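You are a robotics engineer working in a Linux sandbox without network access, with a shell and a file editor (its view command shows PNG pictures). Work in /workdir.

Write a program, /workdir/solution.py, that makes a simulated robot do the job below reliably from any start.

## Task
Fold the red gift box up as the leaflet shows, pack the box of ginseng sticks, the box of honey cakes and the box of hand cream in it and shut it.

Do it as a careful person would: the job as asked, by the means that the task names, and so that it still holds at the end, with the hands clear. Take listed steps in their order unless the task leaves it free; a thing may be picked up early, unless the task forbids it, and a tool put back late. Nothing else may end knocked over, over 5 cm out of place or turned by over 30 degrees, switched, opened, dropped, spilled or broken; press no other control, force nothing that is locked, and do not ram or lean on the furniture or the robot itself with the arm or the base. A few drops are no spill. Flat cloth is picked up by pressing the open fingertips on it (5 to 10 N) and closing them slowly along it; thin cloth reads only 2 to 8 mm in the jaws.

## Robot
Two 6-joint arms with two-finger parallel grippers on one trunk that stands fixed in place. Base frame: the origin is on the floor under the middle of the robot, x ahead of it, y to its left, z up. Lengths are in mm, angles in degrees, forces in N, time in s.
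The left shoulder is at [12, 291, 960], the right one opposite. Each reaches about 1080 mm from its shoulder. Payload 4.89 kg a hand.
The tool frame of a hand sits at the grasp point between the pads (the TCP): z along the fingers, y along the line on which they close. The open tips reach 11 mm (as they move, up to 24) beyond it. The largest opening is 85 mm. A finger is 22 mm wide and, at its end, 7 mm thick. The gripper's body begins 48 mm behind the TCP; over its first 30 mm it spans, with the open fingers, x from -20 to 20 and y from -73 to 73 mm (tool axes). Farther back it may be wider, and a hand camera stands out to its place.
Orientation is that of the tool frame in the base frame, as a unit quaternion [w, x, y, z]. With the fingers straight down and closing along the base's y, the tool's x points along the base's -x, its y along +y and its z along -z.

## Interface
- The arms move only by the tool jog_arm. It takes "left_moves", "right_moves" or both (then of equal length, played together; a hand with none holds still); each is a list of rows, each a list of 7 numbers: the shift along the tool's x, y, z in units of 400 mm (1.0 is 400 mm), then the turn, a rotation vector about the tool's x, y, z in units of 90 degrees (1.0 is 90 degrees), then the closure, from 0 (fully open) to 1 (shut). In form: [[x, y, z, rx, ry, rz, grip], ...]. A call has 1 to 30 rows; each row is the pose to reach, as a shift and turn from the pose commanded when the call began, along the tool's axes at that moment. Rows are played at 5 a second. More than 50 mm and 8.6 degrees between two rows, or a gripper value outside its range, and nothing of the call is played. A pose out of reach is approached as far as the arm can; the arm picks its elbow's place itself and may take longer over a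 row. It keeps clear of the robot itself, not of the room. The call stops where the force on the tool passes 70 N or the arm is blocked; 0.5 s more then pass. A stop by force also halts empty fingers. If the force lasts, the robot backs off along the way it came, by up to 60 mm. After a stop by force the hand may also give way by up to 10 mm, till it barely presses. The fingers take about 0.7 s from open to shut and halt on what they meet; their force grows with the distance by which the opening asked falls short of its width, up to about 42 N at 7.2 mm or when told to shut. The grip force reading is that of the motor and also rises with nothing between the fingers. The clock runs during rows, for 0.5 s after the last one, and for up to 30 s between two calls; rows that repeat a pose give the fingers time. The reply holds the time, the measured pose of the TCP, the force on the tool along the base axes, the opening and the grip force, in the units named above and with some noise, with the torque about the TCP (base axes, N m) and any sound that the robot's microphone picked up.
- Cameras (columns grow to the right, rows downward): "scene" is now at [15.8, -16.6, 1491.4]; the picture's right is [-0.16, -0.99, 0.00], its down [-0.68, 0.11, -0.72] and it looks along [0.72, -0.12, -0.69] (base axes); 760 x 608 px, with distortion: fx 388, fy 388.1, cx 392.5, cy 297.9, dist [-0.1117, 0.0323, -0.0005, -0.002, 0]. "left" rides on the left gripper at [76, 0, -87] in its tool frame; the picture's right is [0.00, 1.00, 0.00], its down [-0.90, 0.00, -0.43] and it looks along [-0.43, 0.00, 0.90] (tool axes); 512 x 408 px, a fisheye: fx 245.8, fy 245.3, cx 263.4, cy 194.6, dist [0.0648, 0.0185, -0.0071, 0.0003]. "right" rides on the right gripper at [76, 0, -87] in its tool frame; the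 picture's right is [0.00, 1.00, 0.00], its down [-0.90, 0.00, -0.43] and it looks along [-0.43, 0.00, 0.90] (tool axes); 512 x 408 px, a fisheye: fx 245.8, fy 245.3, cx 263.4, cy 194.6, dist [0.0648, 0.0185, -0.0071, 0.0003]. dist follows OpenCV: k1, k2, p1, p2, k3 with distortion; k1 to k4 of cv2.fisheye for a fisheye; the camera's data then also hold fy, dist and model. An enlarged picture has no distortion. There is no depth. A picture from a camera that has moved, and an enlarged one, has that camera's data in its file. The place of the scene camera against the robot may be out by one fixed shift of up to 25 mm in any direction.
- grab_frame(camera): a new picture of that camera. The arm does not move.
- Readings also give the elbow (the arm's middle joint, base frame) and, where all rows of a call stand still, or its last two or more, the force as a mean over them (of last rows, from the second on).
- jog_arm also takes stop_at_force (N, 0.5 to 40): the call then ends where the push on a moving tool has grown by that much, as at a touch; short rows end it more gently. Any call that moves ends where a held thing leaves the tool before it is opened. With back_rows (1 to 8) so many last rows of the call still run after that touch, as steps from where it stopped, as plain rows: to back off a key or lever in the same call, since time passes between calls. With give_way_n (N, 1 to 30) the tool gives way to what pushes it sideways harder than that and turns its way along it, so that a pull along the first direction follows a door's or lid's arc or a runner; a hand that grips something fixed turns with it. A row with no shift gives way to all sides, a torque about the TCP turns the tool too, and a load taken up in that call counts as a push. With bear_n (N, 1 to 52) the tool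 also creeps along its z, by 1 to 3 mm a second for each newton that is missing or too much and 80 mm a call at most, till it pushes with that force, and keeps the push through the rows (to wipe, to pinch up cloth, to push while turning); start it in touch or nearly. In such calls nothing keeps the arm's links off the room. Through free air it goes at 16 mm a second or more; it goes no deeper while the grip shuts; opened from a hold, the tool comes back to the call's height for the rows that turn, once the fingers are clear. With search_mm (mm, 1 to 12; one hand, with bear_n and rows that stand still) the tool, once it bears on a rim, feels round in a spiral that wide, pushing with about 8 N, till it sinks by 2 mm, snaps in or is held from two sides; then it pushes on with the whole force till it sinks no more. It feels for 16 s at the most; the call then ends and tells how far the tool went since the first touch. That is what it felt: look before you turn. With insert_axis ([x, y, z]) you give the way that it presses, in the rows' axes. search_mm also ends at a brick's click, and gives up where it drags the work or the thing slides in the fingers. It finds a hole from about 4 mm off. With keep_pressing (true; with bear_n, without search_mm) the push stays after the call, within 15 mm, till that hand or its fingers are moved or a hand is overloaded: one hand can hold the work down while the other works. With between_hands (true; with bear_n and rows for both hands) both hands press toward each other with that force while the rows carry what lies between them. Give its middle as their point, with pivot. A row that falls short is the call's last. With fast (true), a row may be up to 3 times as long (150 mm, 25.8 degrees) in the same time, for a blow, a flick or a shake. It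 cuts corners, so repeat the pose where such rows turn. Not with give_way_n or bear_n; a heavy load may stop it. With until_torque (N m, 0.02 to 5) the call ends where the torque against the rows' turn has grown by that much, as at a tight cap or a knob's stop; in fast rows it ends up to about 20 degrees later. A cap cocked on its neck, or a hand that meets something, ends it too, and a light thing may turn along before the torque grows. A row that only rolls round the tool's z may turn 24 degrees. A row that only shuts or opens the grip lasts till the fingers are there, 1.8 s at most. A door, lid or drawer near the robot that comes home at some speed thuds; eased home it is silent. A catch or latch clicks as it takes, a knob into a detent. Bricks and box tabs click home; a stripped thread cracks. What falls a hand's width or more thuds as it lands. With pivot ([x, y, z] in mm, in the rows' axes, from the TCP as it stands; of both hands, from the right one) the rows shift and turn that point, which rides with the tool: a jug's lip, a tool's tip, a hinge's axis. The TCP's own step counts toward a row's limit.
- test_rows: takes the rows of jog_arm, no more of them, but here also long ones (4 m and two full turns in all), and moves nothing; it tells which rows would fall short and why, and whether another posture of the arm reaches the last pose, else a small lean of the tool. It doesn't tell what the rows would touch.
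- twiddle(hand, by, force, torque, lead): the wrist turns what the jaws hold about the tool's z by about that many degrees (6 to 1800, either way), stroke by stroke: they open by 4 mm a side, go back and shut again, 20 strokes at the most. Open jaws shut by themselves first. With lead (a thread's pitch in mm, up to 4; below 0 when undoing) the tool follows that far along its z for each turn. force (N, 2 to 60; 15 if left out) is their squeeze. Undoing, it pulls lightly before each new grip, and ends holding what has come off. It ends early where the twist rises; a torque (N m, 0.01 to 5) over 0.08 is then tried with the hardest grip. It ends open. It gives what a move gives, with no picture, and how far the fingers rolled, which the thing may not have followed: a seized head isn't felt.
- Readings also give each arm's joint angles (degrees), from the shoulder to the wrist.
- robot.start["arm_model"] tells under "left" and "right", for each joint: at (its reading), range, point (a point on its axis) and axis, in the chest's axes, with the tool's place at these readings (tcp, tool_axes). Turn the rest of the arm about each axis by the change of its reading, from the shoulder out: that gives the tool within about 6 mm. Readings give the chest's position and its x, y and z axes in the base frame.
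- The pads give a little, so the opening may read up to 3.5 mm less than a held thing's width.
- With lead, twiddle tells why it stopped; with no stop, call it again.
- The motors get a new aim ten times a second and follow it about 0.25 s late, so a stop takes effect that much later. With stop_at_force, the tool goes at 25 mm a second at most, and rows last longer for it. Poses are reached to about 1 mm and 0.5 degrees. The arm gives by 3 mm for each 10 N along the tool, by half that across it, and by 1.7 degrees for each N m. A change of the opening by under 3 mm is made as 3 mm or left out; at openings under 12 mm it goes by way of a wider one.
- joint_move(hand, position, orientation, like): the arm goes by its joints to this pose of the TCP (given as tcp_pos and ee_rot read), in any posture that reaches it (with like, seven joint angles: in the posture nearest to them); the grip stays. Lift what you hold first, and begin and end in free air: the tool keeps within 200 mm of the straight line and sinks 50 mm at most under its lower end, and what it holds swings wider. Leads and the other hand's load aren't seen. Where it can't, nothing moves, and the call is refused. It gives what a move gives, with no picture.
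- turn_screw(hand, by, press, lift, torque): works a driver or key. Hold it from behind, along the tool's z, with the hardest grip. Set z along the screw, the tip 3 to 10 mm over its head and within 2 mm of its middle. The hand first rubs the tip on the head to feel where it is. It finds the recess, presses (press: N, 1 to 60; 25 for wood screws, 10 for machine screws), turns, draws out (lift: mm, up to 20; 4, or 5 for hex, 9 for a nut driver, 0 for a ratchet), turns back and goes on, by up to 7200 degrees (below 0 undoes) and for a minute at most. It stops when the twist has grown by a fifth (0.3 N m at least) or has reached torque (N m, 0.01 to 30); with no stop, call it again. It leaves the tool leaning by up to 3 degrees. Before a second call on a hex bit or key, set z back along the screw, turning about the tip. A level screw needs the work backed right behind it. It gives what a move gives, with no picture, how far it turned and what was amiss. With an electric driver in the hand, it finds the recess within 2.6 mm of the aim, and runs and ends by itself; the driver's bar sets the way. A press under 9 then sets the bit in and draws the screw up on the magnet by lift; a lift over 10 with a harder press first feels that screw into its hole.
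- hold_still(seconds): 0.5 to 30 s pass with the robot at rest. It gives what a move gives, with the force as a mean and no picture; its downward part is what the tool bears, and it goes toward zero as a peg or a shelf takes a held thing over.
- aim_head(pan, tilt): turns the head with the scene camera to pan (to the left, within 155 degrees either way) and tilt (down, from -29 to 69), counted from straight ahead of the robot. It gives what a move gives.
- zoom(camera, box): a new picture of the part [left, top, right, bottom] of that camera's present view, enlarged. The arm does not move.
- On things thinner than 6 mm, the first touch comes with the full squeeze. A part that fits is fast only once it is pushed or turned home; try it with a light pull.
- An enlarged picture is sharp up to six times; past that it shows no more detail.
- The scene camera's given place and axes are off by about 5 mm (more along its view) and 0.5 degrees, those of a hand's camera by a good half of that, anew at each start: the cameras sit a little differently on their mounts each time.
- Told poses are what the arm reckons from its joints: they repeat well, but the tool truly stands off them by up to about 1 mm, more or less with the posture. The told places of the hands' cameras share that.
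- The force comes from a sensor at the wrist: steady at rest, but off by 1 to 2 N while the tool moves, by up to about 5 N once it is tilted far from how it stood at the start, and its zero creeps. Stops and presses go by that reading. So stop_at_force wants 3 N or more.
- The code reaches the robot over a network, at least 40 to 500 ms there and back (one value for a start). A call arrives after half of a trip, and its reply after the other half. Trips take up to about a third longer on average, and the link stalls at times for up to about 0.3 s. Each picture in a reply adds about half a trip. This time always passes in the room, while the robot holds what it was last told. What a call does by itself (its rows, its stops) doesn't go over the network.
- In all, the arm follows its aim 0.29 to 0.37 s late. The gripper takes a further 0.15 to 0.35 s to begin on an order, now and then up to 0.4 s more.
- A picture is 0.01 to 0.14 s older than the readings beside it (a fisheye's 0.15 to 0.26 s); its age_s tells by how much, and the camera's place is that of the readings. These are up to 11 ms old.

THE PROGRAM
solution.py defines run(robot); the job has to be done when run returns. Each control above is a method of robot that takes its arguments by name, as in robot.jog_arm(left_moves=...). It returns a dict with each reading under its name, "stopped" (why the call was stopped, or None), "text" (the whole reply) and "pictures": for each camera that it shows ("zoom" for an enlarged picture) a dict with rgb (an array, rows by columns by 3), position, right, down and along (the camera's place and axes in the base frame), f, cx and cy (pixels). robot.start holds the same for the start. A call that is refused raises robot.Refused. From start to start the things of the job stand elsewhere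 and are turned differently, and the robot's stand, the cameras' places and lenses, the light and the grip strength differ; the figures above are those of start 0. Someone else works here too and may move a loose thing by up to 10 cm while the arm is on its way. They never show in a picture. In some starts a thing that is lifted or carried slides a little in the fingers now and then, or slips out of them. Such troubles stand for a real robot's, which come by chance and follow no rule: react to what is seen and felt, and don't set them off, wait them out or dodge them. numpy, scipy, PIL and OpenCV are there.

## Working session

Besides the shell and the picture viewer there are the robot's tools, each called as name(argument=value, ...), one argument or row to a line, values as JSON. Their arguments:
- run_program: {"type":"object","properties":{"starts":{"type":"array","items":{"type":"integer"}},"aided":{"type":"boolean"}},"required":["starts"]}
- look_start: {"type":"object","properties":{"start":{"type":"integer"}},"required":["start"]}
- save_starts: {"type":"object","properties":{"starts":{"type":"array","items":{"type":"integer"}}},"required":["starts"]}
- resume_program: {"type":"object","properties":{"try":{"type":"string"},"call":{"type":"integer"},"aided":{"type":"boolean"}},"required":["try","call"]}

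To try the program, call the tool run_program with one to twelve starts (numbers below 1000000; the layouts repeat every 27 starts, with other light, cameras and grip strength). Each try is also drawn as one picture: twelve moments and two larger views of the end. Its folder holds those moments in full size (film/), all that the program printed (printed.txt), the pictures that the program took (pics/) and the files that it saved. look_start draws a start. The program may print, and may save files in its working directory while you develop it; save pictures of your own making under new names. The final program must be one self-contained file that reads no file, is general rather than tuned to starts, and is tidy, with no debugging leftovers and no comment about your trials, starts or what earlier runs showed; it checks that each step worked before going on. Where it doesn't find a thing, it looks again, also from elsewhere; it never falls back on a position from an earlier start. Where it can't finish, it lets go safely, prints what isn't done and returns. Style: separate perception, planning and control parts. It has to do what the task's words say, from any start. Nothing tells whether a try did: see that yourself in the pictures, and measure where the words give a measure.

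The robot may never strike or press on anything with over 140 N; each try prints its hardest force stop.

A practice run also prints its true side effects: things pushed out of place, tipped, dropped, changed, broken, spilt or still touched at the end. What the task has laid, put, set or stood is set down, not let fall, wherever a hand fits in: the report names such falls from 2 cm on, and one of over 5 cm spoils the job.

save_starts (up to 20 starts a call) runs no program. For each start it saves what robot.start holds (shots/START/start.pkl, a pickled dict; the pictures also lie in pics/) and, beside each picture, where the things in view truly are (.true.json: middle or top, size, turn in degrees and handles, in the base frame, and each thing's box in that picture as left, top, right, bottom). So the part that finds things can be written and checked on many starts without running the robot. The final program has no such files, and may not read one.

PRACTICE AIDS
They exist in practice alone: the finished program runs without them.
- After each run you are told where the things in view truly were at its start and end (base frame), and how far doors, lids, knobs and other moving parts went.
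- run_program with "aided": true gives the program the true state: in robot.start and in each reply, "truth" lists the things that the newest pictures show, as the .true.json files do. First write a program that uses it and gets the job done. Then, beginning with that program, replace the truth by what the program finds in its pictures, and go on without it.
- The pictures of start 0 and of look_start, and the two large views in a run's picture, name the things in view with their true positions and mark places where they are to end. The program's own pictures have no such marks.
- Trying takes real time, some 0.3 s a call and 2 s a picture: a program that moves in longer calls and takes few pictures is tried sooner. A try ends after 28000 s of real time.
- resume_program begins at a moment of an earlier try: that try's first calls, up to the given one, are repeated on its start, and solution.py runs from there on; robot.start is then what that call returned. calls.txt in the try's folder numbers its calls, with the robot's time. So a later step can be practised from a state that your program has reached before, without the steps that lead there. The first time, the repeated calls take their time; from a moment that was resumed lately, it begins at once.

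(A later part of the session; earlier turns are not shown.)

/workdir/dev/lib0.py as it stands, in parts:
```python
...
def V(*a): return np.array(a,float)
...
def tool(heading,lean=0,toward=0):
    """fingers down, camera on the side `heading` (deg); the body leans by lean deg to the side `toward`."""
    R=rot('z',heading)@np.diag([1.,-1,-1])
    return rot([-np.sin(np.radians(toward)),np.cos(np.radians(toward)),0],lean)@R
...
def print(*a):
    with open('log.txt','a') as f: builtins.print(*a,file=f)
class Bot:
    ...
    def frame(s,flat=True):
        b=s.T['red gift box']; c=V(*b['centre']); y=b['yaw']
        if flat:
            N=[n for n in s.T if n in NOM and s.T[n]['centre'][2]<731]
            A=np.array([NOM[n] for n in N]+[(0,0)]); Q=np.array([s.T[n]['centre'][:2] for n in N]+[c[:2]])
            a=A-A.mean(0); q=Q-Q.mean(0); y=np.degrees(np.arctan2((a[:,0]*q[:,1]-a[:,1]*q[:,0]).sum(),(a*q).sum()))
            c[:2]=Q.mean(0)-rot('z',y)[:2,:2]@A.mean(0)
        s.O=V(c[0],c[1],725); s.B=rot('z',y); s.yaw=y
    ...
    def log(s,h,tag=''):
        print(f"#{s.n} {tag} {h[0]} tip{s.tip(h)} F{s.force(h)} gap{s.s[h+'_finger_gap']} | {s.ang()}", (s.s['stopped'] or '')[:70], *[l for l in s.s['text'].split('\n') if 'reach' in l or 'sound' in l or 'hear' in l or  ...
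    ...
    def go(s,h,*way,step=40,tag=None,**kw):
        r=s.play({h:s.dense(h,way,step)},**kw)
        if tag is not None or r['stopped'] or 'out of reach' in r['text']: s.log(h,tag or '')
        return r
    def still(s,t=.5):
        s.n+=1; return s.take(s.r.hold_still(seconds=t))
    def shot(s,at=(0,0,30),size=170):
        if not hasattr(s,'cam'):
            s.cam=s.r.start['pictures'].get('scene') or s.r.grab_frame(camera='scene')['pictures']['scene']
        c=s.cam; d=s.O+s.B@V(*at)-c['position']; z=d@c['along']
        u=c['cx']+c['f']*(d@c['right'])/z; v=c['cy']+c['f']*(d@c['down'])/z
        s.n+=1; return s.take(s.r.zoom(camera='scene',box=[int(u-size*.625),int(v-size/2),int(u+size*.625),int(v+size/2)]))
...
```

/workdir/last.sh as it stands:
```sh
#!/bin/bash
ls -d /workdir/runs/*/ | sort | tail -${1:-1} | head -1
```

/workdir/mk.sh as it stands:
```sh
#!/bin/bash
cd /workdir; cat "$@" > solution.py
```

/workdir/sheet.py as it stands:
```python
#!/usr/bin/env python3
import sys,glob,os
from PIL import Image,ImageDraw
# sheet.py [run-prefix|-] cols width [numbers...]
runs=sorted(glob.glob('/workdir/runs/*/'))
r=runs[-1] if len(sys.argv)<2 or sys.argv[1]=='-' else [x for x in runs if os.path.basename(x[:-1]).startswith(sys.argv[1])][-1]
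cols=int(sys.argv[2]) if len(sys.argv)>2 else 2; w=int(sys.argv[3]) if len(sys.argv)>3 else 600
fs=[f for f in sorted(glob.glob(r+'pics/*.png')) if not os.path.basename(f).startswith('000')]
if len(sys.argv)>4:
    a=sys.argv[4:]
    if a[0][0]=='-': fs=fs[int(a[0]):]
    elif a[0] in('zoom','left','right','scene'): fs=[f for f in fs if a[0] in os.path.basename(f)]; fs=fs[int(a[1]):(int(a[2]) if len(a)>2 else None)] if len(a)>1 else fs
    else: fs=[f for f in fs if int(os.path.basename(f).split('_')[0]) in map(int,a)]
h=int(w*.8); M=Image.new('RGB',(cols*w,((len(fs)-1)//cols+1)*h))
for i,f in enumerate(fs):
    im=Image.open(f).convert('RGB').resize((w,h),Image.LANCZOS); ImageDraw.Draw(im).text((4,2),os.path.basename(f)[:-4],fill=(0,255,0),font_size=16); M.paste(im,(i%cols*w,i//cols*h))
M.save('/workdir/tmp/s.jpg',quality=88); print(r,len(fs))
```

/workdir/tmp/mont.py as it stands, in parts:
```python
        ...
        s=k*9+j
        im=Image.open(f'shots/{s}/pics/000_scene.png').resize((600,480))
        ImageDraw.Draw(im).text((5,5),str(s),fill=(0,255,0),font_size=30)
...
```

run_program(
  starts=[0],
  aided=true,
)

```text
start 0: the program ran to its end; ended at 68 s after 24 calls; force stops 0; side effects: gift box is still touched; picture: runs/009_start0/film.png
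truly, at the start (base frame, mm): red gift box middle [716.0, -73.0, 726.0], turned -13.0 degrees; box of ginseng sticks middle [931.0, -406.0, 737.0], turned -40.0 degrees; red gift box inside top [717.0, -69.0, 728.0], turned -13.0 degrees; box of honey cakes middle [991.0, -335.0, 737.0], turned -40.0 degrees; box of hand cream middle [1050.0, -265.0, 737.0], turned -40.0 degrees; red gift box front wall middle [695.0, -167.0, 726.0], turned to 0.0 degrees (shut 90.0, open 0.0); red gift box left back ear middle [620.0, 47.0, 726.0], turned to 0.0 degrees (shut 90.0, open 0.0); red gift box left lid wing middle [647.0, 139.0, 726.0], turned to 0.0 degrees (shut 90.0, open 0.0); red gift box left front ear middle [577.0, -138.0, 726.0], turned to -0.0 degrees (shut 90.0, open 0.0); red gift box left wall top middle [544.0, -33.0, 726.0], turned to 0.0 degrees (shut 90.0, open 0.0); red gift box left inner wall middle [505.0, -24.0, 726.0], turned to 0.0 degrees (shut 90.0, open 0.0); red gift box left outer wall middle [584.0, -43.0, 726.0], turned to -0.0 degrees (shut 90.0, open 0.0); red gift box right front ear middle [813.0, -193.0, 726.0], turned to -0.0 degrees (shut 90.0, open 0.0); red gift box back wall middle [738.0, 21.0, 726.0], turned to -0.0 degrees (shut 90.0, open 0.0); red gift box lid middle [760.0, 113.0, 726.0], turned to -0.0 degrees (shut 90.0, open 0.0); red gift box tuck flap middle [780.0, 202.0, 726.0], turned to -0.0 degrees (shut 90.0, open 0.0)
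truly, at the end (base frame, mm): red gift box middle [717.0, -73.0, 726.0], turned -13.0 degrees; box of ginseng sticks middle [931.0, -406.0, 737.0], turned -40.0 degrees; red gift box inside top [718.0, -69.0, 728.0], turned -13.0 degrees; box of honey cakes middle [991.0, -335.0, 737.0], turned -40.0 degrees; box of hand cream middle [1050.0, -265.0, 737.0], turned -40.0 degrees; red gift box front wall middle [695.0, -166.0, 731.0], turned to 6.7 degrees (shut 90.0, open 0.0); red gift box right outer wall middle [849.0, -103.0, 726.0], turned to 0.0 degrees (shut 90.0, open 0.0); red gift box right front ear middle [814.0, -193.0, 731.0], turned to 0.0 degrees (shut 90.0, open 0.0); red gift box back wall middle [739.0, 21.0, 726.0], turned to -0.0 degrees (shut 90.0, open 0.0); red gift box right wall top middle [889.0, -113.0, 727.0], turned to -0.0 degrees (shut 90.0, open 0.0); red gift box right back ear middle [857.0, -7.0, 726.0], turned to 0.0 degrees (shut 90.0, open 0.0); red gift box left front ear middle [577.0, -138.0, 731.0], turned to 0.0 degrees (shut 90.0, open 0.0); red gift box left outer wall middle [584.0, -42.0, 727.0], turned to 0.0 degrees (shut 90.0, open 0.0); red gift box right inner wall middle [928.0, -122.0, 727.0], turned to -0.0 degrees (shut 90.0, open 0.0); red gift box left back ear middle [620.0, 47.0, 727.0], turned to 0.0 degrees (shut 90.0, open 0.0); red gift box left wall top middle [545.0, -33.0, 727.0], turned to -0.0 degrees (shut 90.0, open 0.0)
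truly, parts that move: red gift box front wall turns from 90 (shut) to 0 (open) degrees: 0 at the start, 0 to 25 on the way, 6.7 at the end; red gift box left back ear turns from 90 (shut) to 0 (open) degrees: 0 at the start, 0 to 0 on the way, 0 at the end; red gift box left lid wing turns from 90 (shut) to 0 (open) degrees: 0 at the start, 0 to 0 on the way, 0 at the end; red gift box left front ear turns from 90 (shut) to 0 (open) degrees: -0 at the start, -0 to -0 on the way, 0 at the end; red gift box left wall top turns from 90 (shut) to 0 (open) degrees: 0 at the start, 0 to 0 on the way, -0 at the end; red gift box left inner wall turns from 90 (shut) to 0 (open) degrees: 0 at the start, 0 to 0 on the way, 0 at the end; red gift box left outer wall turns from 90 (shut) to 0 (open) degrees: -0 at the start, -0 to -0 on the way, 0 at the end; red gift box right front ear turns from 90 (shut) to 0 (open) degrees: -0 at the start, -0 to -0 on the way, 0 at the end
```

```bash
cd /workdir; cat $(./last.sh)log.txt
```

```text
#2 press l tip[ 30.5 -35.1   8.7] F[-3.7 -0.1 22.7] gap43.2 |  box[-0.4  0.   1. ] y0 t0 
#4 push r tip[  29.9 -114.3    2.7] F[ 1.8 -8.6  1.2] gap37.2 |  box[-0.5 -0.   1. ] y0 t0 
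#5 a3 r tip[  29.8 -114.5    5.8] F[ 2.6 -7.9 -1. ] gap37.2 | F=2 box[-0.5 -0.   1. ] y0 t0 
#6 a6 r tip[  29.8 -113.9    9.1] F[ 2.3 -8.1 -1. ] gap37.2 | F=5 box[0.5 0.2 1. ] y0 t0 
#7 a9 r tip[  30.  -113.4   13.2] F[ 2.3 -9.4 -1.5] gap37.2 | F=8 box[0.5 0.2 1. ] y0 t0 
#8 a12 r tip[  29.7 -112.7   16.8] F[ 1.9 -8.8 -1.8] gap37.2 | F=11 box[0.5 0.2 1. ] y0 t0 
#9 a15 r tip[  30.  -111.9   20.3] F[-0.6 -9.4 -1.7] gap37.2 | F=14 box[0.5 0.2 1. ] y0 t0 
#10 a18 r tip[  29.6 -110.8   24.4] F[ 2.4 -8.3 -1.8] gap37.2 | F=17 box[0.5 0.2 1. ] y0 t0 
#11 a21 r tip[  29.8 -109.7   27.9] F[ 1.4 -8.1 -1.2] gap37.2 | F=19 box[0.5 0.2 1. ] y0 t0 
#12 a24 r tip[  29.7 -108.2   31.2] F[ 1.2 -8.6 -1.1] gap37.2 | F=22 box[0.5 0.2 1. ] y0 t0 
#13 a27 r tip[  29.9 -106.7   34.4] F[ 1.7 -7.2 -0.6] gap37.2 | F=25 box[0.5 0.2 1. ] y0 t0 
#14 a30 r tip[  29.  -101.6   38.8] F[ 0.   0.3 -0.1] gap36.0 | F=7 box[0.5 0.2 1. ] y0 t0 
#15 a33 r tip[  29.4 -100.    41.9] F[-0.   0.2 -0.2] gap36.0 | F=7 box[0.5 0.2 1. ] y0 t0 
#16 a36 r tip[ 29.4 -98.   45.9] F[-0.3 -0.1 -0.4] gap36.0 | F=7 box[0.5 0.2 1. ] y0 t0 
#18 a30 r tip[  29.4 -106.8   39.3] F[0.3 0.2 0.1] gap36.0 | F=7 box[0.5 0.2 1. ] y0 t0 
#19 a24 r tip[  29.5 -110.6   31.9] F[-0.2  0.6  0. ] gap36.0 | F=7 box[0.5 0.2 1. ] y0 t0 
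#20 a18 r tip[  29.8 -113.8   25.1] F[-0.   0.5  0.5] gap36.0 | F=7 box[0.5 0.2 1. ] y0 t0 
#21 a12 r tip[  29.2 -115.6   18.3] F[-0.3  0.5  0. ] gap36.0 | F=7 box[0.5 0.2 1. ] y0 t0 
#22 off r tip[  30.1 -132.2   61.8] F[ 0.2  0.7 -0.4] gap36.0 | F=7 box[0.5 0.2 1. ] y0 t0 
#23 5s r tip[  30.1 -132.2   61.8] F[ 0.2  1.1 -0.6] gap36.0 | F=7 box[0.5 0.2 1. ] y0 t0 
#24 30s r tip[  30.1 -132.2   61.8] F[-0.1  1.2 -0.8] gap36.0 | F=7 box[0.5 0.2 1. ] y0 t0 
```

```bash
cd /workdir; cat > dev/e3.py <<'E'
def run(robot):
    b=Bot(robot); b.frame()
    RL=tool(90,40,90)
    b.go('left',((30,-35,150),RL,.5),((30,-35,15),RL))
    b.go('left',((30,-35,8),RL),((30,-35,-3),RL),step=3,tag='press')
    b.frame(); x=30; gap=36
    def P(y,z,lean=7):
        R=tool(180,lean,-90); s=np.sign(R[1,1]); return (V(x,y,z)-R@V(0,-s*gap/2,0),R,1-gap/85)
    b.go('right',P(-140,60),P(-140,6))
    b.go('right',P(-140,.3),P(-126,.3),step=3,tag='push')
    A=lambda a,r=67:P(-59-75*np.cos(np.radians(a))+(75-r),.3+75*np.sin(np.radians(a)))
    for a in (10,20,30,35,40):
        b.go('right',A(a-5),A(a),step=3,tag=f'a{a}')
    for a in (35,30,25,20): b.go('right',A(a,70),step=3,tag=f'a{a}')
    b.go('right',A(20,85),step=2,tag='off')
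    b.go('right',P(-150,30),P(-150,60),tag='off')
    def Q(y,z,lean=0):
        R=tool(-90,lean,-90); return (V(x,y,z)-R@V(-11,0,0),R,1)
    def arc(a,r=62):
        t=np.radians(a); return Q(-59-r*np.cos(t)-1.5*np.sin(t),1.5+r*np.sin(t)-1.5*np.cos(t),max(0,75-a*.6))
    b.go('right',Q(-160,100,60),Q(-150,15,60),arc(10))
    cur=10
    for top in (60,90,105,120,135):
        for a in range(cur,top+1,15): b.go('right',arc(a),step=4,tag=f' up{a}')
        b.go('right',arc(top),step=4,tag=f'top{top}')
        cur=top-45
        for a in range(top-15,cur-1,-15): b.go('right',arc(a),step=4,tag=f' back{a}')
    b.go('right',arc(50),step=4,tag='end')
    b.still(5); b.log('right','5s'); b.still(25); b.log('right','30s')
    b.shot((30,-60,30),120)
E
./mk.sh dev/lib0.py dev/e3.py
```

```text
(no output)
```

run_program(
  starts=[0],
  aided=true,
)

```text
start 0: the program ran to its end; ended at 154 s after 65 calls; force stops 0; side effects: gift box is still touched; picture: runs/010_start0/film.png
truly, at the start (base frame, mm): red gift box middle [716.0, -73.0, 726.0], turned -13.0 degrees; box of ginseng sticks middle [931.0, -406.0, 737.0], turned -40.0 degrees; red gift box inside top [717.0, -69.0, 728.0], turned -13.0 degrees; box of honey cakes middle [991.0, -335.0, 737.0], turned -40.0 degrees; box of hand cream middle [1050.0, -265.0, 737.0], turned -40.0 degrees; red gift box front wall middle [695.0, -167.0, 726.0], turned to 0.0 degrees (shut 90.0, open 0.0); red gift box left back ear middle [620.0, 47.0, 726.0], turned to 0.0 degrees (shut 90.0, open 0.0); red gift box left lid wing middle [647.0, 139.0, 726.0], turned to 0.0 degrees (shut 90.0, open 0.0); red gift box left front ear middle [577.0, -138.0, 726.0], turned to -0.0 degrees (shut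 90.0, open 0.0); red gift box left wall top middle [544.0, -33.0, 726.0], turned to 0.0 degrees (shut 90.0, open 0.0); red gift box left inner wall middle [505.0, -24.0, 726.0], turned to 0.0 degrees (shut 90.0, open 0.0); red gift box left outer wall middle [584.0, -43.0, 726.0], turned to -0.0 degrees (shut 90.0, open 0.0); red gift box right front ear middle [813.0, -193.0, 726.0], turned to -0.0 degrees (shut 90.0, open 0.0); red gift box back wall middle [738.0, 21.0, 726.0], turned to -0.0 degrees (shut 90.0, open 0.0); red gift box lid middle [760.0, 113.0, 726.0], turned to -0.0 degrees (shut 90.0, open 0.0); red gift box tuck flap middle [780.0, 202.0, 726.0], turned to -0.0 degrees (shut 90.0, open 0.0)
truly, at the end (base frame, mm): red gift box middle [718.0, -72.0, 726.0], turned -13.0 degrees; box of ginseng sticks middle [931.0, -406.0, 737.0], turned -40.0 degrees; red gift box inside top [719.0, -68.0, 728.0], turned -13.0 degrees; box of honey cakes middle [991.0, -335.0, 737.0], turned -40.0 degrees; box of hand cream middle [1050.0, -265.0, 737.0], turned -40.0 degrees; red gift box front wall middle [702.0, -140.0, 762.0], turned to 72.6 degrees (shut 90.0, open 0.0); red gift box right front ear middle [821.0, -167.0, 761.0], turned to 0.0 degrees (shut 90.0, open 0.0); red gift box right outer wall middle [851.0, -102.0, 727.0], turned to 0.0 degrees (shut 90.0, open 0.0); red gift box back wall middle [740.0, 22.0, 726.0], turned to -0.0 degrees (shut 90.0, open 0.0); red gift box right back ear middle [858.0, -6.0, 726.0], turned to 0.0 degrees (shut 90.0, open 0.0); red gift box right wall top middle [890.0, -111.0, 727.0], turned to -0.0 degrees (shut 90.0, open 0.0); red gift box left front ear middle [584.0, -113.0, 761.0], turned to 0.0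 degrees (shut 90.0, open 0.0); red gift box left outer wall middle [585.0, -42.0, 727.0], turned to 0.0 degrees (shut 90.0, open 0.0); red gift box right inner wall middle [930.0, -120.0, 727.0], turned to -0.0 degrees (shut 90.0, open 0.0); red gift box left back ear middle [621.0, 48.0, 727.0], turned to -0.0 degrees (shut 90.0, open 0.0); red gift box left wall top middle [546.0, -32.0, 727.0], turned to -0.0 degrees (shut 90.0, open 0.0)
truly, parts that move: red gift box front wall turns from 90 (shut) to 0 (open) degrees: 0 at the start, 0 to 128.1 on the way, 72.6 at the end; red gift box left back ear turns from 90 (shut) to 0 (open) degrees: 0 at the start, 0 to 0 on the way, -0 at the end; red gift box left lid wing turns from 90 (shut) to 0 (open) degrees: 0 at the start, 0 to 0 on the way, 0 at the end; red gift box left front ear turns from 90 (shut) to 0 (open) degrees: -0 at the start, -0 to -0 on the way, 0 at the end; red gift box left wall top turns from 90 (shut) to 0 (open) degrees: 0 at the start, 0 to 0 on the way, -0 at the end; red gift box left inner wall turns from 90 (shut) to 0 (open) degrees: 0 at the start, 0 to 0 on the way, 0 at the end; red gift box left outer wall turns from 90 (shut) to 0 (open) degrees: -0 at the start, -0 to -0 on the way, 0 at the end; red gift box right front ear turns from 90 (shut) to 0 (open) degrees: -0 at the start, -0 to -0 on the way, 0 at the end
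```

```bash
cd /workdir; cut -c1-130 $(./last.sh)log.txt | sed 's/box\[.*\]//'
```

```text
#2 press l tip[ 30.5 -35.3   9.6] F[-4.1 -0.6 23.4] gap43.6 |   y0 t0 
#4 push r tip[  30.  -112.9    2.6] F[  0.5 -12.6   1.5] gap37.6 |   y0 t0 
#5 a10 r tip[  30.  -111.    14.9] F[  1.2 -11.7  -0.4] gap37.6 | F=9  y0 t0 
#6 a20 r tip[  30.  -107.7   28.3] F[  0.4 -10.6   0. ] gap37.2 | F=20  y0 t0 
#7 a30 r tip[  30.1 -102.    40.1] F[ 1.  -9.7  1.4] gap37.2 | F=30  y0 t0 
#8 a35 r tip[ 30.2 -97.9  46.6] F[ 1.2 -9.3  1.9] gap37.2 | F=36  y0 t0 
#9 a40 r tip[ 30.1 -93.3  52.4] F[ 1.7 -8.5  2.8] gap37.2 | F=41  y0 t0 
#10 a35 r tip[ 30.2 -99.1  45.6] F[ 2.  -3.8  1.1] gap36.8 | F=35  y0 t0 
#11 a30 r tip[  29.9 -102.3   40.6] F[ 1.2 -3.8  0.1] gap36.4 | F=30  y0 t0 
#12 a25 r tip[  29.8 -104.1   34.5] F[-0.1  0.4 -0.1] gap36.0 | F=17  y0 t0 
#13 a20 r tip[  29.3 -106.5   28.6] F[-0.5  0.2  0.2] gap36.0 | F=17  y0 t0 
#14 off r tip[  29.8 -121.8   28.5] F[-0.6  1.   0.2] gap36.0 | F=17  y0 t0 
#15 off r tip[  29.9 -132.2   62.6] F[-0.5 -0.3  0.1] gap36.0 | F=17  y0 t0 
#17  up10 r tip[  31.3 -135.4   10.1] F[ -4.4 -25.3  28.8] gap0.0 | F=17  y0 t0 
#18  up25 r tip[  28.3 -127.9   13.4] F[ -8.3 -17.  -10. ] gap0.0 | F=20  y0 t0 
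#19  up40 r tip[  29.5 -114.5   31.4] F[ 0.6  0.5 -2.2] gap0.0 | F=39  y0 t0 
#20  up55 r tip[  29.4 -104.7   43.9] F[-0.9 -0.5 -2.8] gap0.0 | F=53  y0 t0 
#21 top60 r tip[  29.8 -100.2   47.9] F[-0.6 -2.  -2. ] gap0.0 | F=58  y0 t0 
#22  back45 r tip[  29.8 -111.5   36.3] F[-0.6  0.7 -0.1] gap0.0 | F=44  y0 t0 
#23  back30 r tip[  29.3 -119.6   22.3] F[-0.1  2.5  0.5] gap0.0 | F=30  y0 t0 
#24  back15 r tip[  33.2 -121.    19.5] F[-4.  23.1 44.7] gap0.0 | F=27  y0 t0 
#25  up15 r tip[  33.5 -121.    19.3] F[-3.7 23.1 44.3] gap0.0 | F=27  y0 t0 
#26  up30 r tip[  29.5 -119.4   21.9] F[ 0.   2.1 -0.5] gap0.0 | F=30  y0 t0 
#27  up45 r tip[  29.2 -111.7   36.1] F[ 0.9  0.9 -0.1] gap0.0 | F=43  y0 t0 
#28  up60 r tip[  29.3 -100.3   47.2] F[-1.4 -1.6 -0.3] gap0.0 | F=58  y0 t0 
#29  up75 r tip[ 29.6 -87.5  54.8] F[ 0.8 -2.3 -2.4] gap0.0 | F=72  y0 t0 
#30  up90 r tip[ 29.9 -71.5  59.4] F[ 1.  -2.4 -0.6] gap0.0 | F=87  y0 t0 
#31 top90 r tip[ 29.7 -71.1  59.5] F[ 0.7 -2.2 -0.7] gap0.0 | F=88  y0 t0 
#32  back75 r tip[ 29.7 -86.2  56.2] F[ 0.4 -0.1  0.2] gap0.0 | F=73  y0 t0 
#33  back60 r tip[ 29.4 -99.6  47.8] F[-0.2  1.1 -0.5] gap0.0 | F=59  y0 t0 
#34  back45 r tip[  29.6 -111.3   36.7] F[0.  2.6 1. ] gap0.0 | F=45  y0 t0 
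#35  up45 r tip[  29.7 -111.3   36.7] F[0.2 2.3 1.1] gap0.0 | F=45  y0 t0 
#36  up60 r tip[ 30.  -99.5  47.4] F[-0.2  0.1 -0.9] gap0.0 | F=58  y0 t0 
#37  up75 r tip[ 30.6 -85.9  55.5] F[-1.8 -0.8 -1.1] gap0.0 | F=73  y0 t0 
#38  up90 r tip[ 29.9 -71.5  59.4] F[ 0.7 -1.8 -1.5] gap0.0 | F=88  y0 t0 
#39  up105 r tip[ 30.3 -55.9  59.4] F[ 0.9 -2.4  0. ] gap0.0 | F=102  y0 t0 
#40 top105 r tip[ 30.2 -55.9  59.4] F[ 1.1 -2.4  0.2] gap0.0 | F=102  y0 t0 
#41  back90 r tip[ 30.2 -70.9  59.2] F[-1.3 -0.3 -0.2] gap0.0 | F=88  y0 t0 
#42  back75 r tip[ 30.1 -86.3  55.2] F[0.1 0.8 0.4] gap0.0 | F=73  y0 t0 
#43  back60 r tip[ 30.  -99.9  47.3] F[-0.1  1.7  0.7] gap0.0 | F=58  y0 t0 
#44  up60 r tip[ 30.1 -99.9  47.4] F[-0.3  1.8  0.5] gap0.0 | F=58  y0 t0 
#45  up75 r tip[ 30.  -86.2  54.6] F[-0.1  0.2 -0.7] gap0.0 | F=73  y0 t0 
#46  up90 r tip[ 30.1 -71.   59. ] F[ 0.  -0.9 -1.6] gap0.0 | F=88  y0 t0 
#47  up105 r tip[ 30.8 -56.1  59.5] F[-1.7 -2.2  0.2] gap0.0 | F=102  y0 t0 
#48  up120 r tip[ 30.3 -40.7  55.4] F[ 0.3 -2.8  0. ] gap0.0 | F=118  y0 t0 
#49 top120 r tip[ 30.2 -40.6  55.4] F[ 0.6 -2.6  0. ] gap0.0 | F=118  y0 t0 
#50  back105 r tip[ 30.1 -55.3  59.2] F[-1.1 -0.8  0. ] gap0.0 | F=103  y0 t0 
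#51  back90 r tip[ 30.4 -70.3  59.4] F[-0.3  0.5 -0.5] gap0.0 | F=89  y0 t0 
#52  back75 r tip[ 30.3 -86.2  55.4] F[-0.4  0.7  0.2] gap0.0 | F=73  y0 t0 
#53  up75 r tip[ 30.1 -86.4  55.1] F[-0.3  0.5  0.2] gap0.0 | F=73  y0 t0 
#54  up90 r tip[ 29.8 -70.5  59.3] F[-0.2 -0.8 -0.1] gap0.0 | F=88  y0 t0 
#55  up105 r tip[ 29.9 -55.4  59.3] F[-0.1 -1.6 -0.1] gap0.0 | F=103  y0 t0 
#56  up120 r tip[ 30.  -40.8  55.9] F[ 0.4 -2.6  0.4] gap0.0 | F=118  y0 t0 
#57  up135 r tip[ 30.7 -31.6  49.6] F[ -1.2 -13.4  10.2] gap0.0 | F=128  y0 t0 
#58 top135 r tip[ 30.7 -31.5  49.6] F[ -1.1 -13.   10.2] gap0.0 | F=128  y0 t0 
#59  back120 r tip[ 30.  -40.1  54.9] F[-0.8 -0.9  0. ] gap0.0 | F=119  y0 t0 
#60  back105 r tip[ 30.3 -54.9  59.3] F[-1.  -0.5  0.2] gap0.0 | F=103  y0 t0 
#61  back90 r tip[ 29.7 -70.5  59. ] F[-0.6  0.6  0.1] gap0.0 | F=88  y0 t0 
#62 end r tip[  30.2 -108.    40.2] F[-0.3  2.3  0.7] gap0.0 | F=73  y0 t0 
#63 5s r tip[  30.2 -107.9   40.2] F[-0.3  2.   0.8] gap0.0 | F=73  y0 t0 
#64 30s r tip[  30.2 -107.9   40.2] F[-0.6  2.3  0.4] gap0.0 | F=73  y0 t0 
```

```bash
cd /workdir
cat > dev/cam.py <<'E'
import numpy as np, cv2, json
from PIL import Image
def load(path):
    c=json.load(open(path[:-4]+'.json')); c={k:(np.array(v) if isinstance(v,list) else v) for k,v in c.items()}
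    c['rgb']=np.array(Image.open(path).convert('RGB')); return c
def project(c,P):
    d=np.asarray(P,float)-c['position']; z=d@c['along']; x=d@c['right']; y=d@c['down']
    m=c.get('model'); k=c.get('dist')
    if m=='fisheye':
        r=np.hypot(x,y); t=np.arctan2(r,z); s=t*(1+k[0]*t**2+k[1]*t**4+k[2]*t**6+k[3]*t**8)/np.maximum(r,1e-9); x,y=x*s,y*s
    else:
        x,y=x/z,y/z
        if k is not None and len(k):
            r2=x*x+y*y; s=1+k[0]*r2+k[1]*r2**2+k[4]*r2**3
            x,y=x*s+2*k[2]*x*y+k[3]*(r2+2*x*x),y*s+k[2]*(r2+2*y*y)+2*k[3]*x*y
    return np.stack([c['cx']+c['f']*x,c['cy']+c.get('fy',c['f'])*y],-1)
def rectify(c,O,ex,ey,xs,ys):
    X,Y=np.meshgrid(xs,ys); uv=project(c,np.array(O)+X[...,None]*np.array(ex)+Y[...,None]*np.array(ey)).astype(np.float32)
    return cv2.remap(c['rgb'],uv[...,0],uv[...,1],cv2.INTER_CUBIC)
E
cat > tmp/r1.py <<'E'
import sys; sys.path.insert(0,'dev')
from cam import *
c=load('runs/003_start0/pics/004_zoom.png'); print({k:v for k,v in c.items() if k!='rgb'})
c=load('runs/003_start0/pics/010_left.png')
y=np.radians(-13.04); ex=[np.cos(y),np.sin(y),0]; ey=[-np.sin(y),np.cos(y),0]
def grid(im,xs,ys):
    for x in range(-300,301,20):
        if xs[0]<=x<=xs[-1]:
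            i=int(np.argmin(abs(xs-x))); im[::4,i]=(255,255,255); cv2.putText(im,str(x),(i-12,12),0,.35,(0,255,255))
    for y in range(-200,341,20):
        if ys[-1]<=y<=ys[0]:
            i=int(np.argmin(abs(ys-y))); im[i,::4]=(255,255,255); cv2.putText(im,str(y),(0,i),0,.35,(0,255,255))
    return im
xs=np.arange(-270,10,1/2.6); ys=np.arange(330,-145,-1/2.6)
a=grid(rectify(load('runs/003_start0/pics/008_left.png'),[716.4,-73.1,728],ex,ey,xs,ys),xs,ys)
b=grid(rectify(load('runs/003_start0/pics/004_zoom.png'),[716.4,-73.1,728],ex,ey,xs,ys),xs,ys)
Image.fromarray(np.hstack([a,b])).save('tmp/a.jpg',quality=90)
T=[]
for s in range(27):
    c=load(f'shots/{s}/pics/000_scene.png')
    im=rectify(c,[0,0,725],[0,-1,0],[1,0,0],np.arange(-600,700,4.),np.arange(1400,250,-4.))
    for x in range(400,1400,200): im[int((1400-x)/4),::3]=255
    for y in range(-400,700,200): im[::3,int((y+600)/4)]=255
    cv2.putText(im,str(s),(5,20),0,.7,(0,255,0),2); T.append(im)
T+= [T[0]*0]*3
Image.fromarray(np.vstack([np.hstack(T[i:i+6]) for i in range(0,30,6)])).save('tmp/b.jpg',quality=88)
E
python3 tmp/r1.py
```

```text
{'position': array([  15.8,  -16.6, 1491.4]), 'right': array([-0.1616, -0.9869,  0.    ]), 'down': array([-0.6799,  0.1113, -0.7248]), 'along': array([ 0.7152, -0.1171, -0.689 ]), 'f': 1305.0, 'cx': 597.7, 'cy': 173.6, 'age_s': 0.045}
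```

View /workdir/tmp/a.jpg

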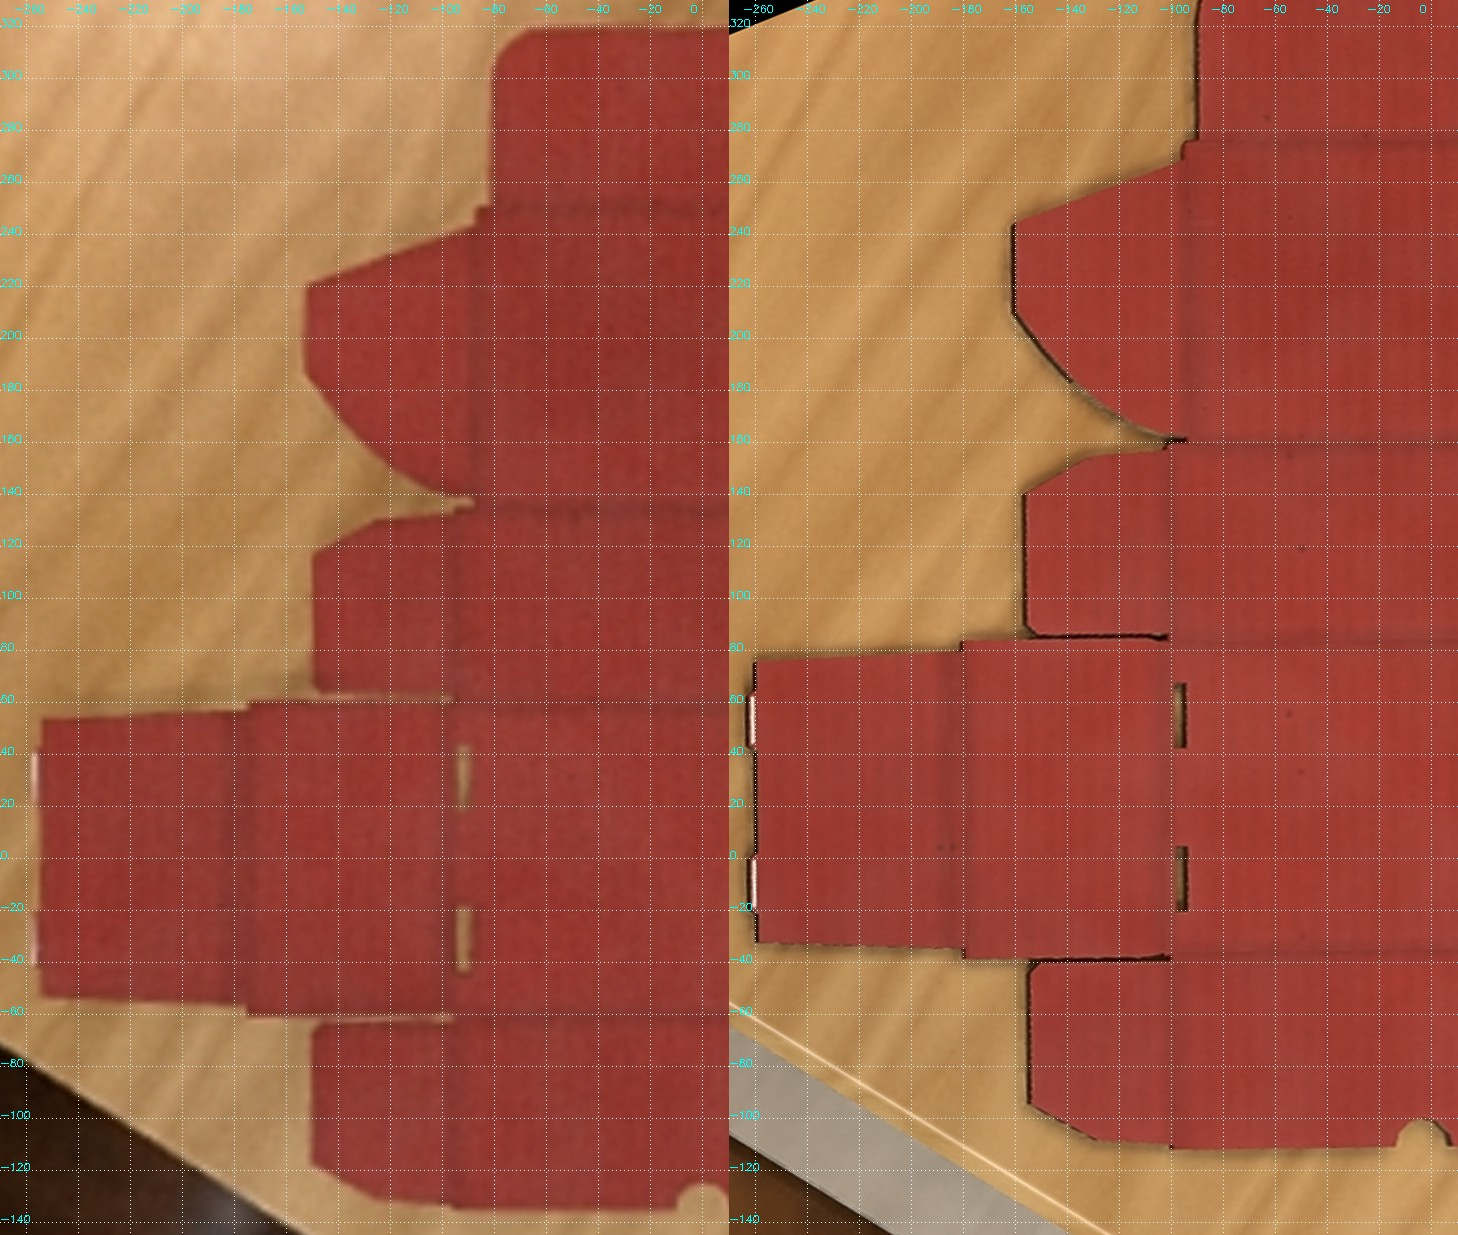

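View /workdir/tmp/b.jpg

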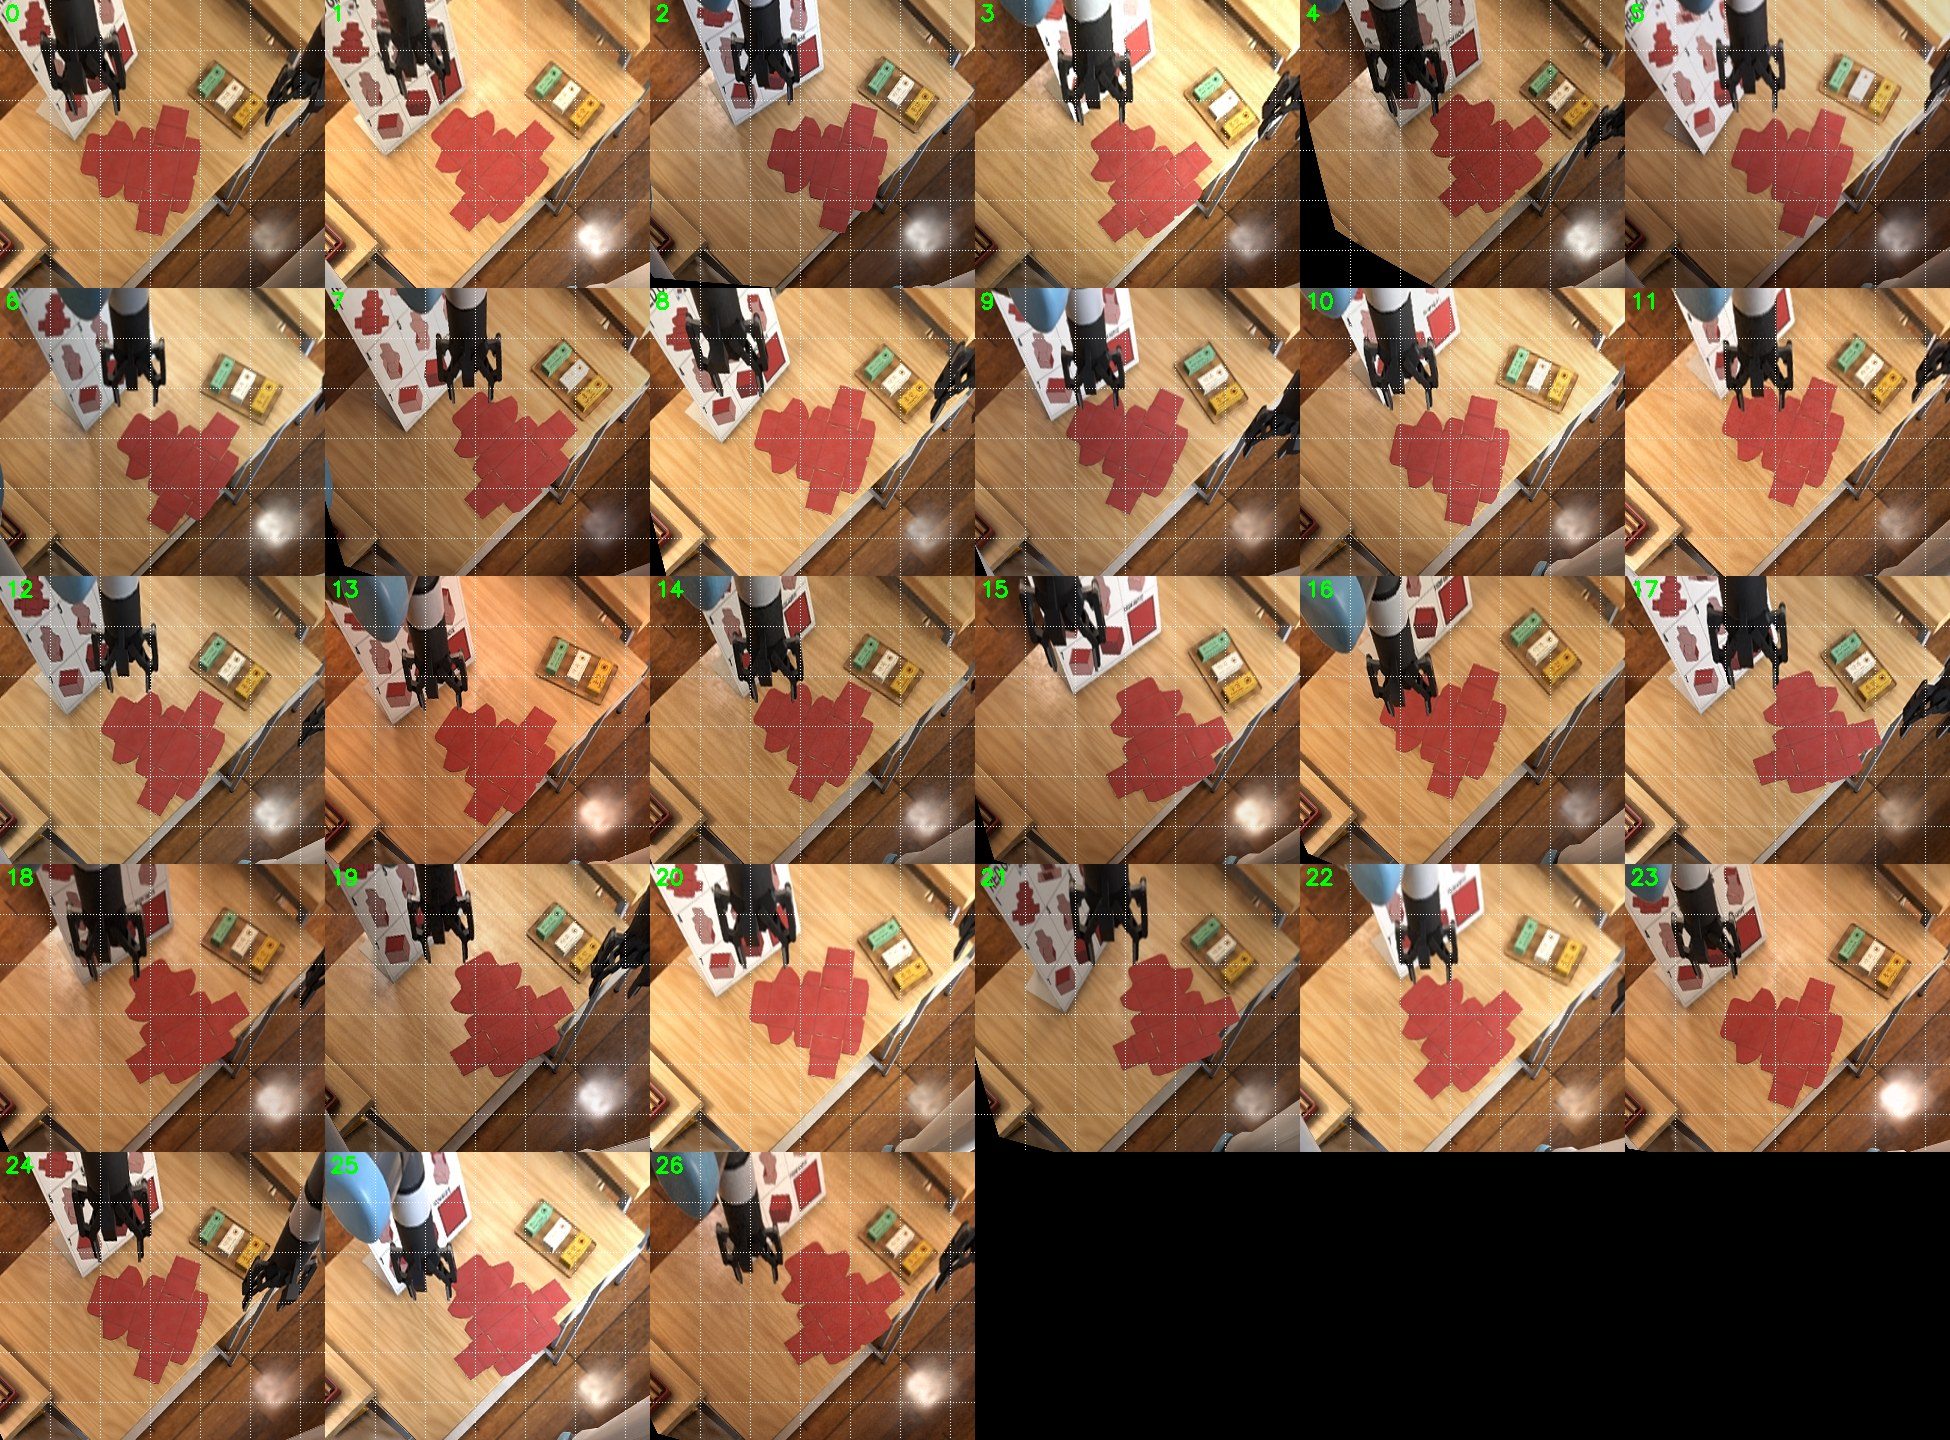

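```bash
cd /workdir
cat > dev/kin.py <<'E'
import numpy as np, pickle
from scipy.spatial.transform import Rotation as Rot
class Kin:
    def __init__(s,m,chest=(0,0,960)):
        i=[0,1,3,4,5,6]
        s.at=np.array(m['at'])[i]; s.rng=np.array(m['range'])[i]; s.pt=np.array(m['point'])[i]+chest; s.ax=np.array(m['axis'])[i]
        s.ax/=np.linalg.norm(s.ax,axis=1)[:,None]; s.tcp=np.array(m['tcp'])+chest; s.R=np.array(m['tool_axes']).T
    def fk(s,q):
        R=np.eye(3); t=np.zeros(3); P=[]; A=[]
        Rs=Rot.from_rotvec(s.ax*np.radians(q-s.at)[:,None]).as_matrix()
        for k in range(6):
            P.append(R@s.pt[k]+t); A.append(R@s.ax[k])
            t=R@(s.pt[k]-Rs[k]@s.pt[k])+t; R=R@Rs[k]
        return R@s.tcp+t,R@s.R,np.array(P),np.array(A)
    def ik(s,p,R,q,it=30):
        q=q.copy()
        for _ in range(it):
            p0,R0,P,A=s.fk(q); e=np.r_[p-p0,300*Rot.from_matrix(R@R0.T).as_rotvec()]
            if np.linalg.norm(e)<.3: break
            J=np.vstack([np.cross(A,p0-P).T,300*A.T]); d=np.degrees(J.T@np.linalg.solve(J@J.T+25*np.eye(6),e))
            q=np.clip(q+d*min(1,15/abs(d).max()),s.rng[:,0],s.rng[:,1])
        return q,np.linalg.norm(e)
E
cat > tmp/r2.py <<'E'
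import sys; sys.path.insert(0,'dev')
from cam import *
from scipy.optimize import minimize
out=[]
half=[(0,-134.5),(96,-134.5),(125,-130.5),(149,-117),(149,-61),(175,-60.5),(175,-57),(254,-53),(254,53),(175,57),(175,60.5),(149,61),(149,117),(125,130.5),(96,134),(120,149),(140,168),(152,187),(152,219),(87,243),(81,250),(81,300),(64,317),(0,317)]
poly=np.array(half+[(-x,y) for x,y in half[::-1]])
acc=np.zeros((460,480,3)); mn=np.full((460,480),255.); Ls=[]
for s in range(27):
    c=load(f'shots/{s}/pics/000_scene.png')
    xs=np.arange(-600,600,2.5); ys=np.arange(1400,250,-2.5)
    im=rectify(c,[0,0,725],[0,-1,0],[1,0,0],xs,ys).astype(float)
    b=[t for t in json.load(open(f'shots/{s}/pics/000_scene.true.json'))['things'] if t['name']=='red gift box'][0]
    y=np.radians(b['yaw']); W=poly@np.array([[np.cos(y),np.sin(y)],[-np.sin(y),np.cos(y)]])+b['centre'][:2]
    m=np.zeros(im.shape[:2],np.uint8); cv2.fillPoly(m,[np.round(np.c_[(600-W[:,1])/2.5,(1400-W[:,0])/2.5]).astype(np.int32)],1)
    red=((im[...,0]>1.9*im[...,1])&(im[...,2]>.75*im[...,1])&(im[...,0]>50)).astype(np.float32)
    r=cv2.matchTemplate(red,(m[20:-20,20:-20]*2.-.6).astype(np.float32),cv2.TM_CCORR); j,i=np.unravel_index(r.argmax(),r.shape)
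    im=np.roll(im,(20-j,20-i),(0,1)); out.append((s,(20-j)*-2.5,(20-i)*-2.5))
    acc+=im/27
    white=(im[...,2]>.78*im[...,0])&(im.min(2)>80); Ls.append(white)
print(out)
a=acc.astype(np.uint8); L=(np.clip(np.sum(Ls,0)*70,0,255)).astype(np.uint8); a=np.hstack([a,np.dstack([L]*3)]); a=cv2.resize(a,None,fx=1.6,fy=1.6)
for o in (0,768):
    for x in range(300,1400,100): a[int((1400-x)/2.5*1.6),o:o+768:3]=(0,255,0); cv2.putText(a,str(x),(o,int((1400-x)/2.5*1.6)),0,.4,(0,255,255))
    for y in range(-500,600,100): a[::3,o+int((600-y)/2.5*1.6)]=(0,255,0); cv2.putText(a,str(y),(o+int((600-y)/2.5*1.6),730),0,.4,(0,255,255))
Image.fromarray(a).save('tmp/b.jpg',quality=88)
E
python3 tmp/r2.py
```

```text
[(0, np.float64(-2.5), np.float64(-27.5)), (1, np.float64(-5.0), np.float64(-0.0)), (2, np.float64(-10.0), np.float64(12.5)), (3, np.float64(7.5), np.float64(5.0)), (4, np.float64(-7.5), np.float64(25.0)), (5, np.float64(-27.5), np.float64(-0.0)), (6, np.float64(-0.0), np.float64(17.5)), (7, np.float64(-2.5), np.float64(2.5)), (8, np.float64(10.0), np.float64(7.5)), (9, np.float64(-2.5), np.float64(-7.5)), (10, np.float64(-30.0), np.float64(-10.0)), (11, np.float64(-30.0), np.float64(7.5)), (12, np.float64(-7.5), np.float64(-7.5)), (13, np.float64(5.0), np.float64(7.5)), (14, np.float64(-7.5), np.float64(-2.5)), (15, np.float64(-5.0), np.float64(25.0)), (16, np.float64(-47.5), np.float64(12.5)), (17, np.float64(5.0), np.float64(-7.5)), (18, np.float64(-15.0), np.float64(-7.5)), (19, np.float64(-45.0), np.float64(-20.0)), (20, np.float64(-32.5), np.float64(-5.0)), (21, np.float64(-20.0), np.float64(12.5)), (22, np.float64(-12.5), np.float64(-10.0)), (23, np.float64(-2.5), np.float64(-2.5)), (24, np.float64(-12.5), np.float64(-15.0)), (25, np.float64(-27.5), np.float64(-12.5)), (26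, np.float64(-22.5), np.float64(-0.0))]
```

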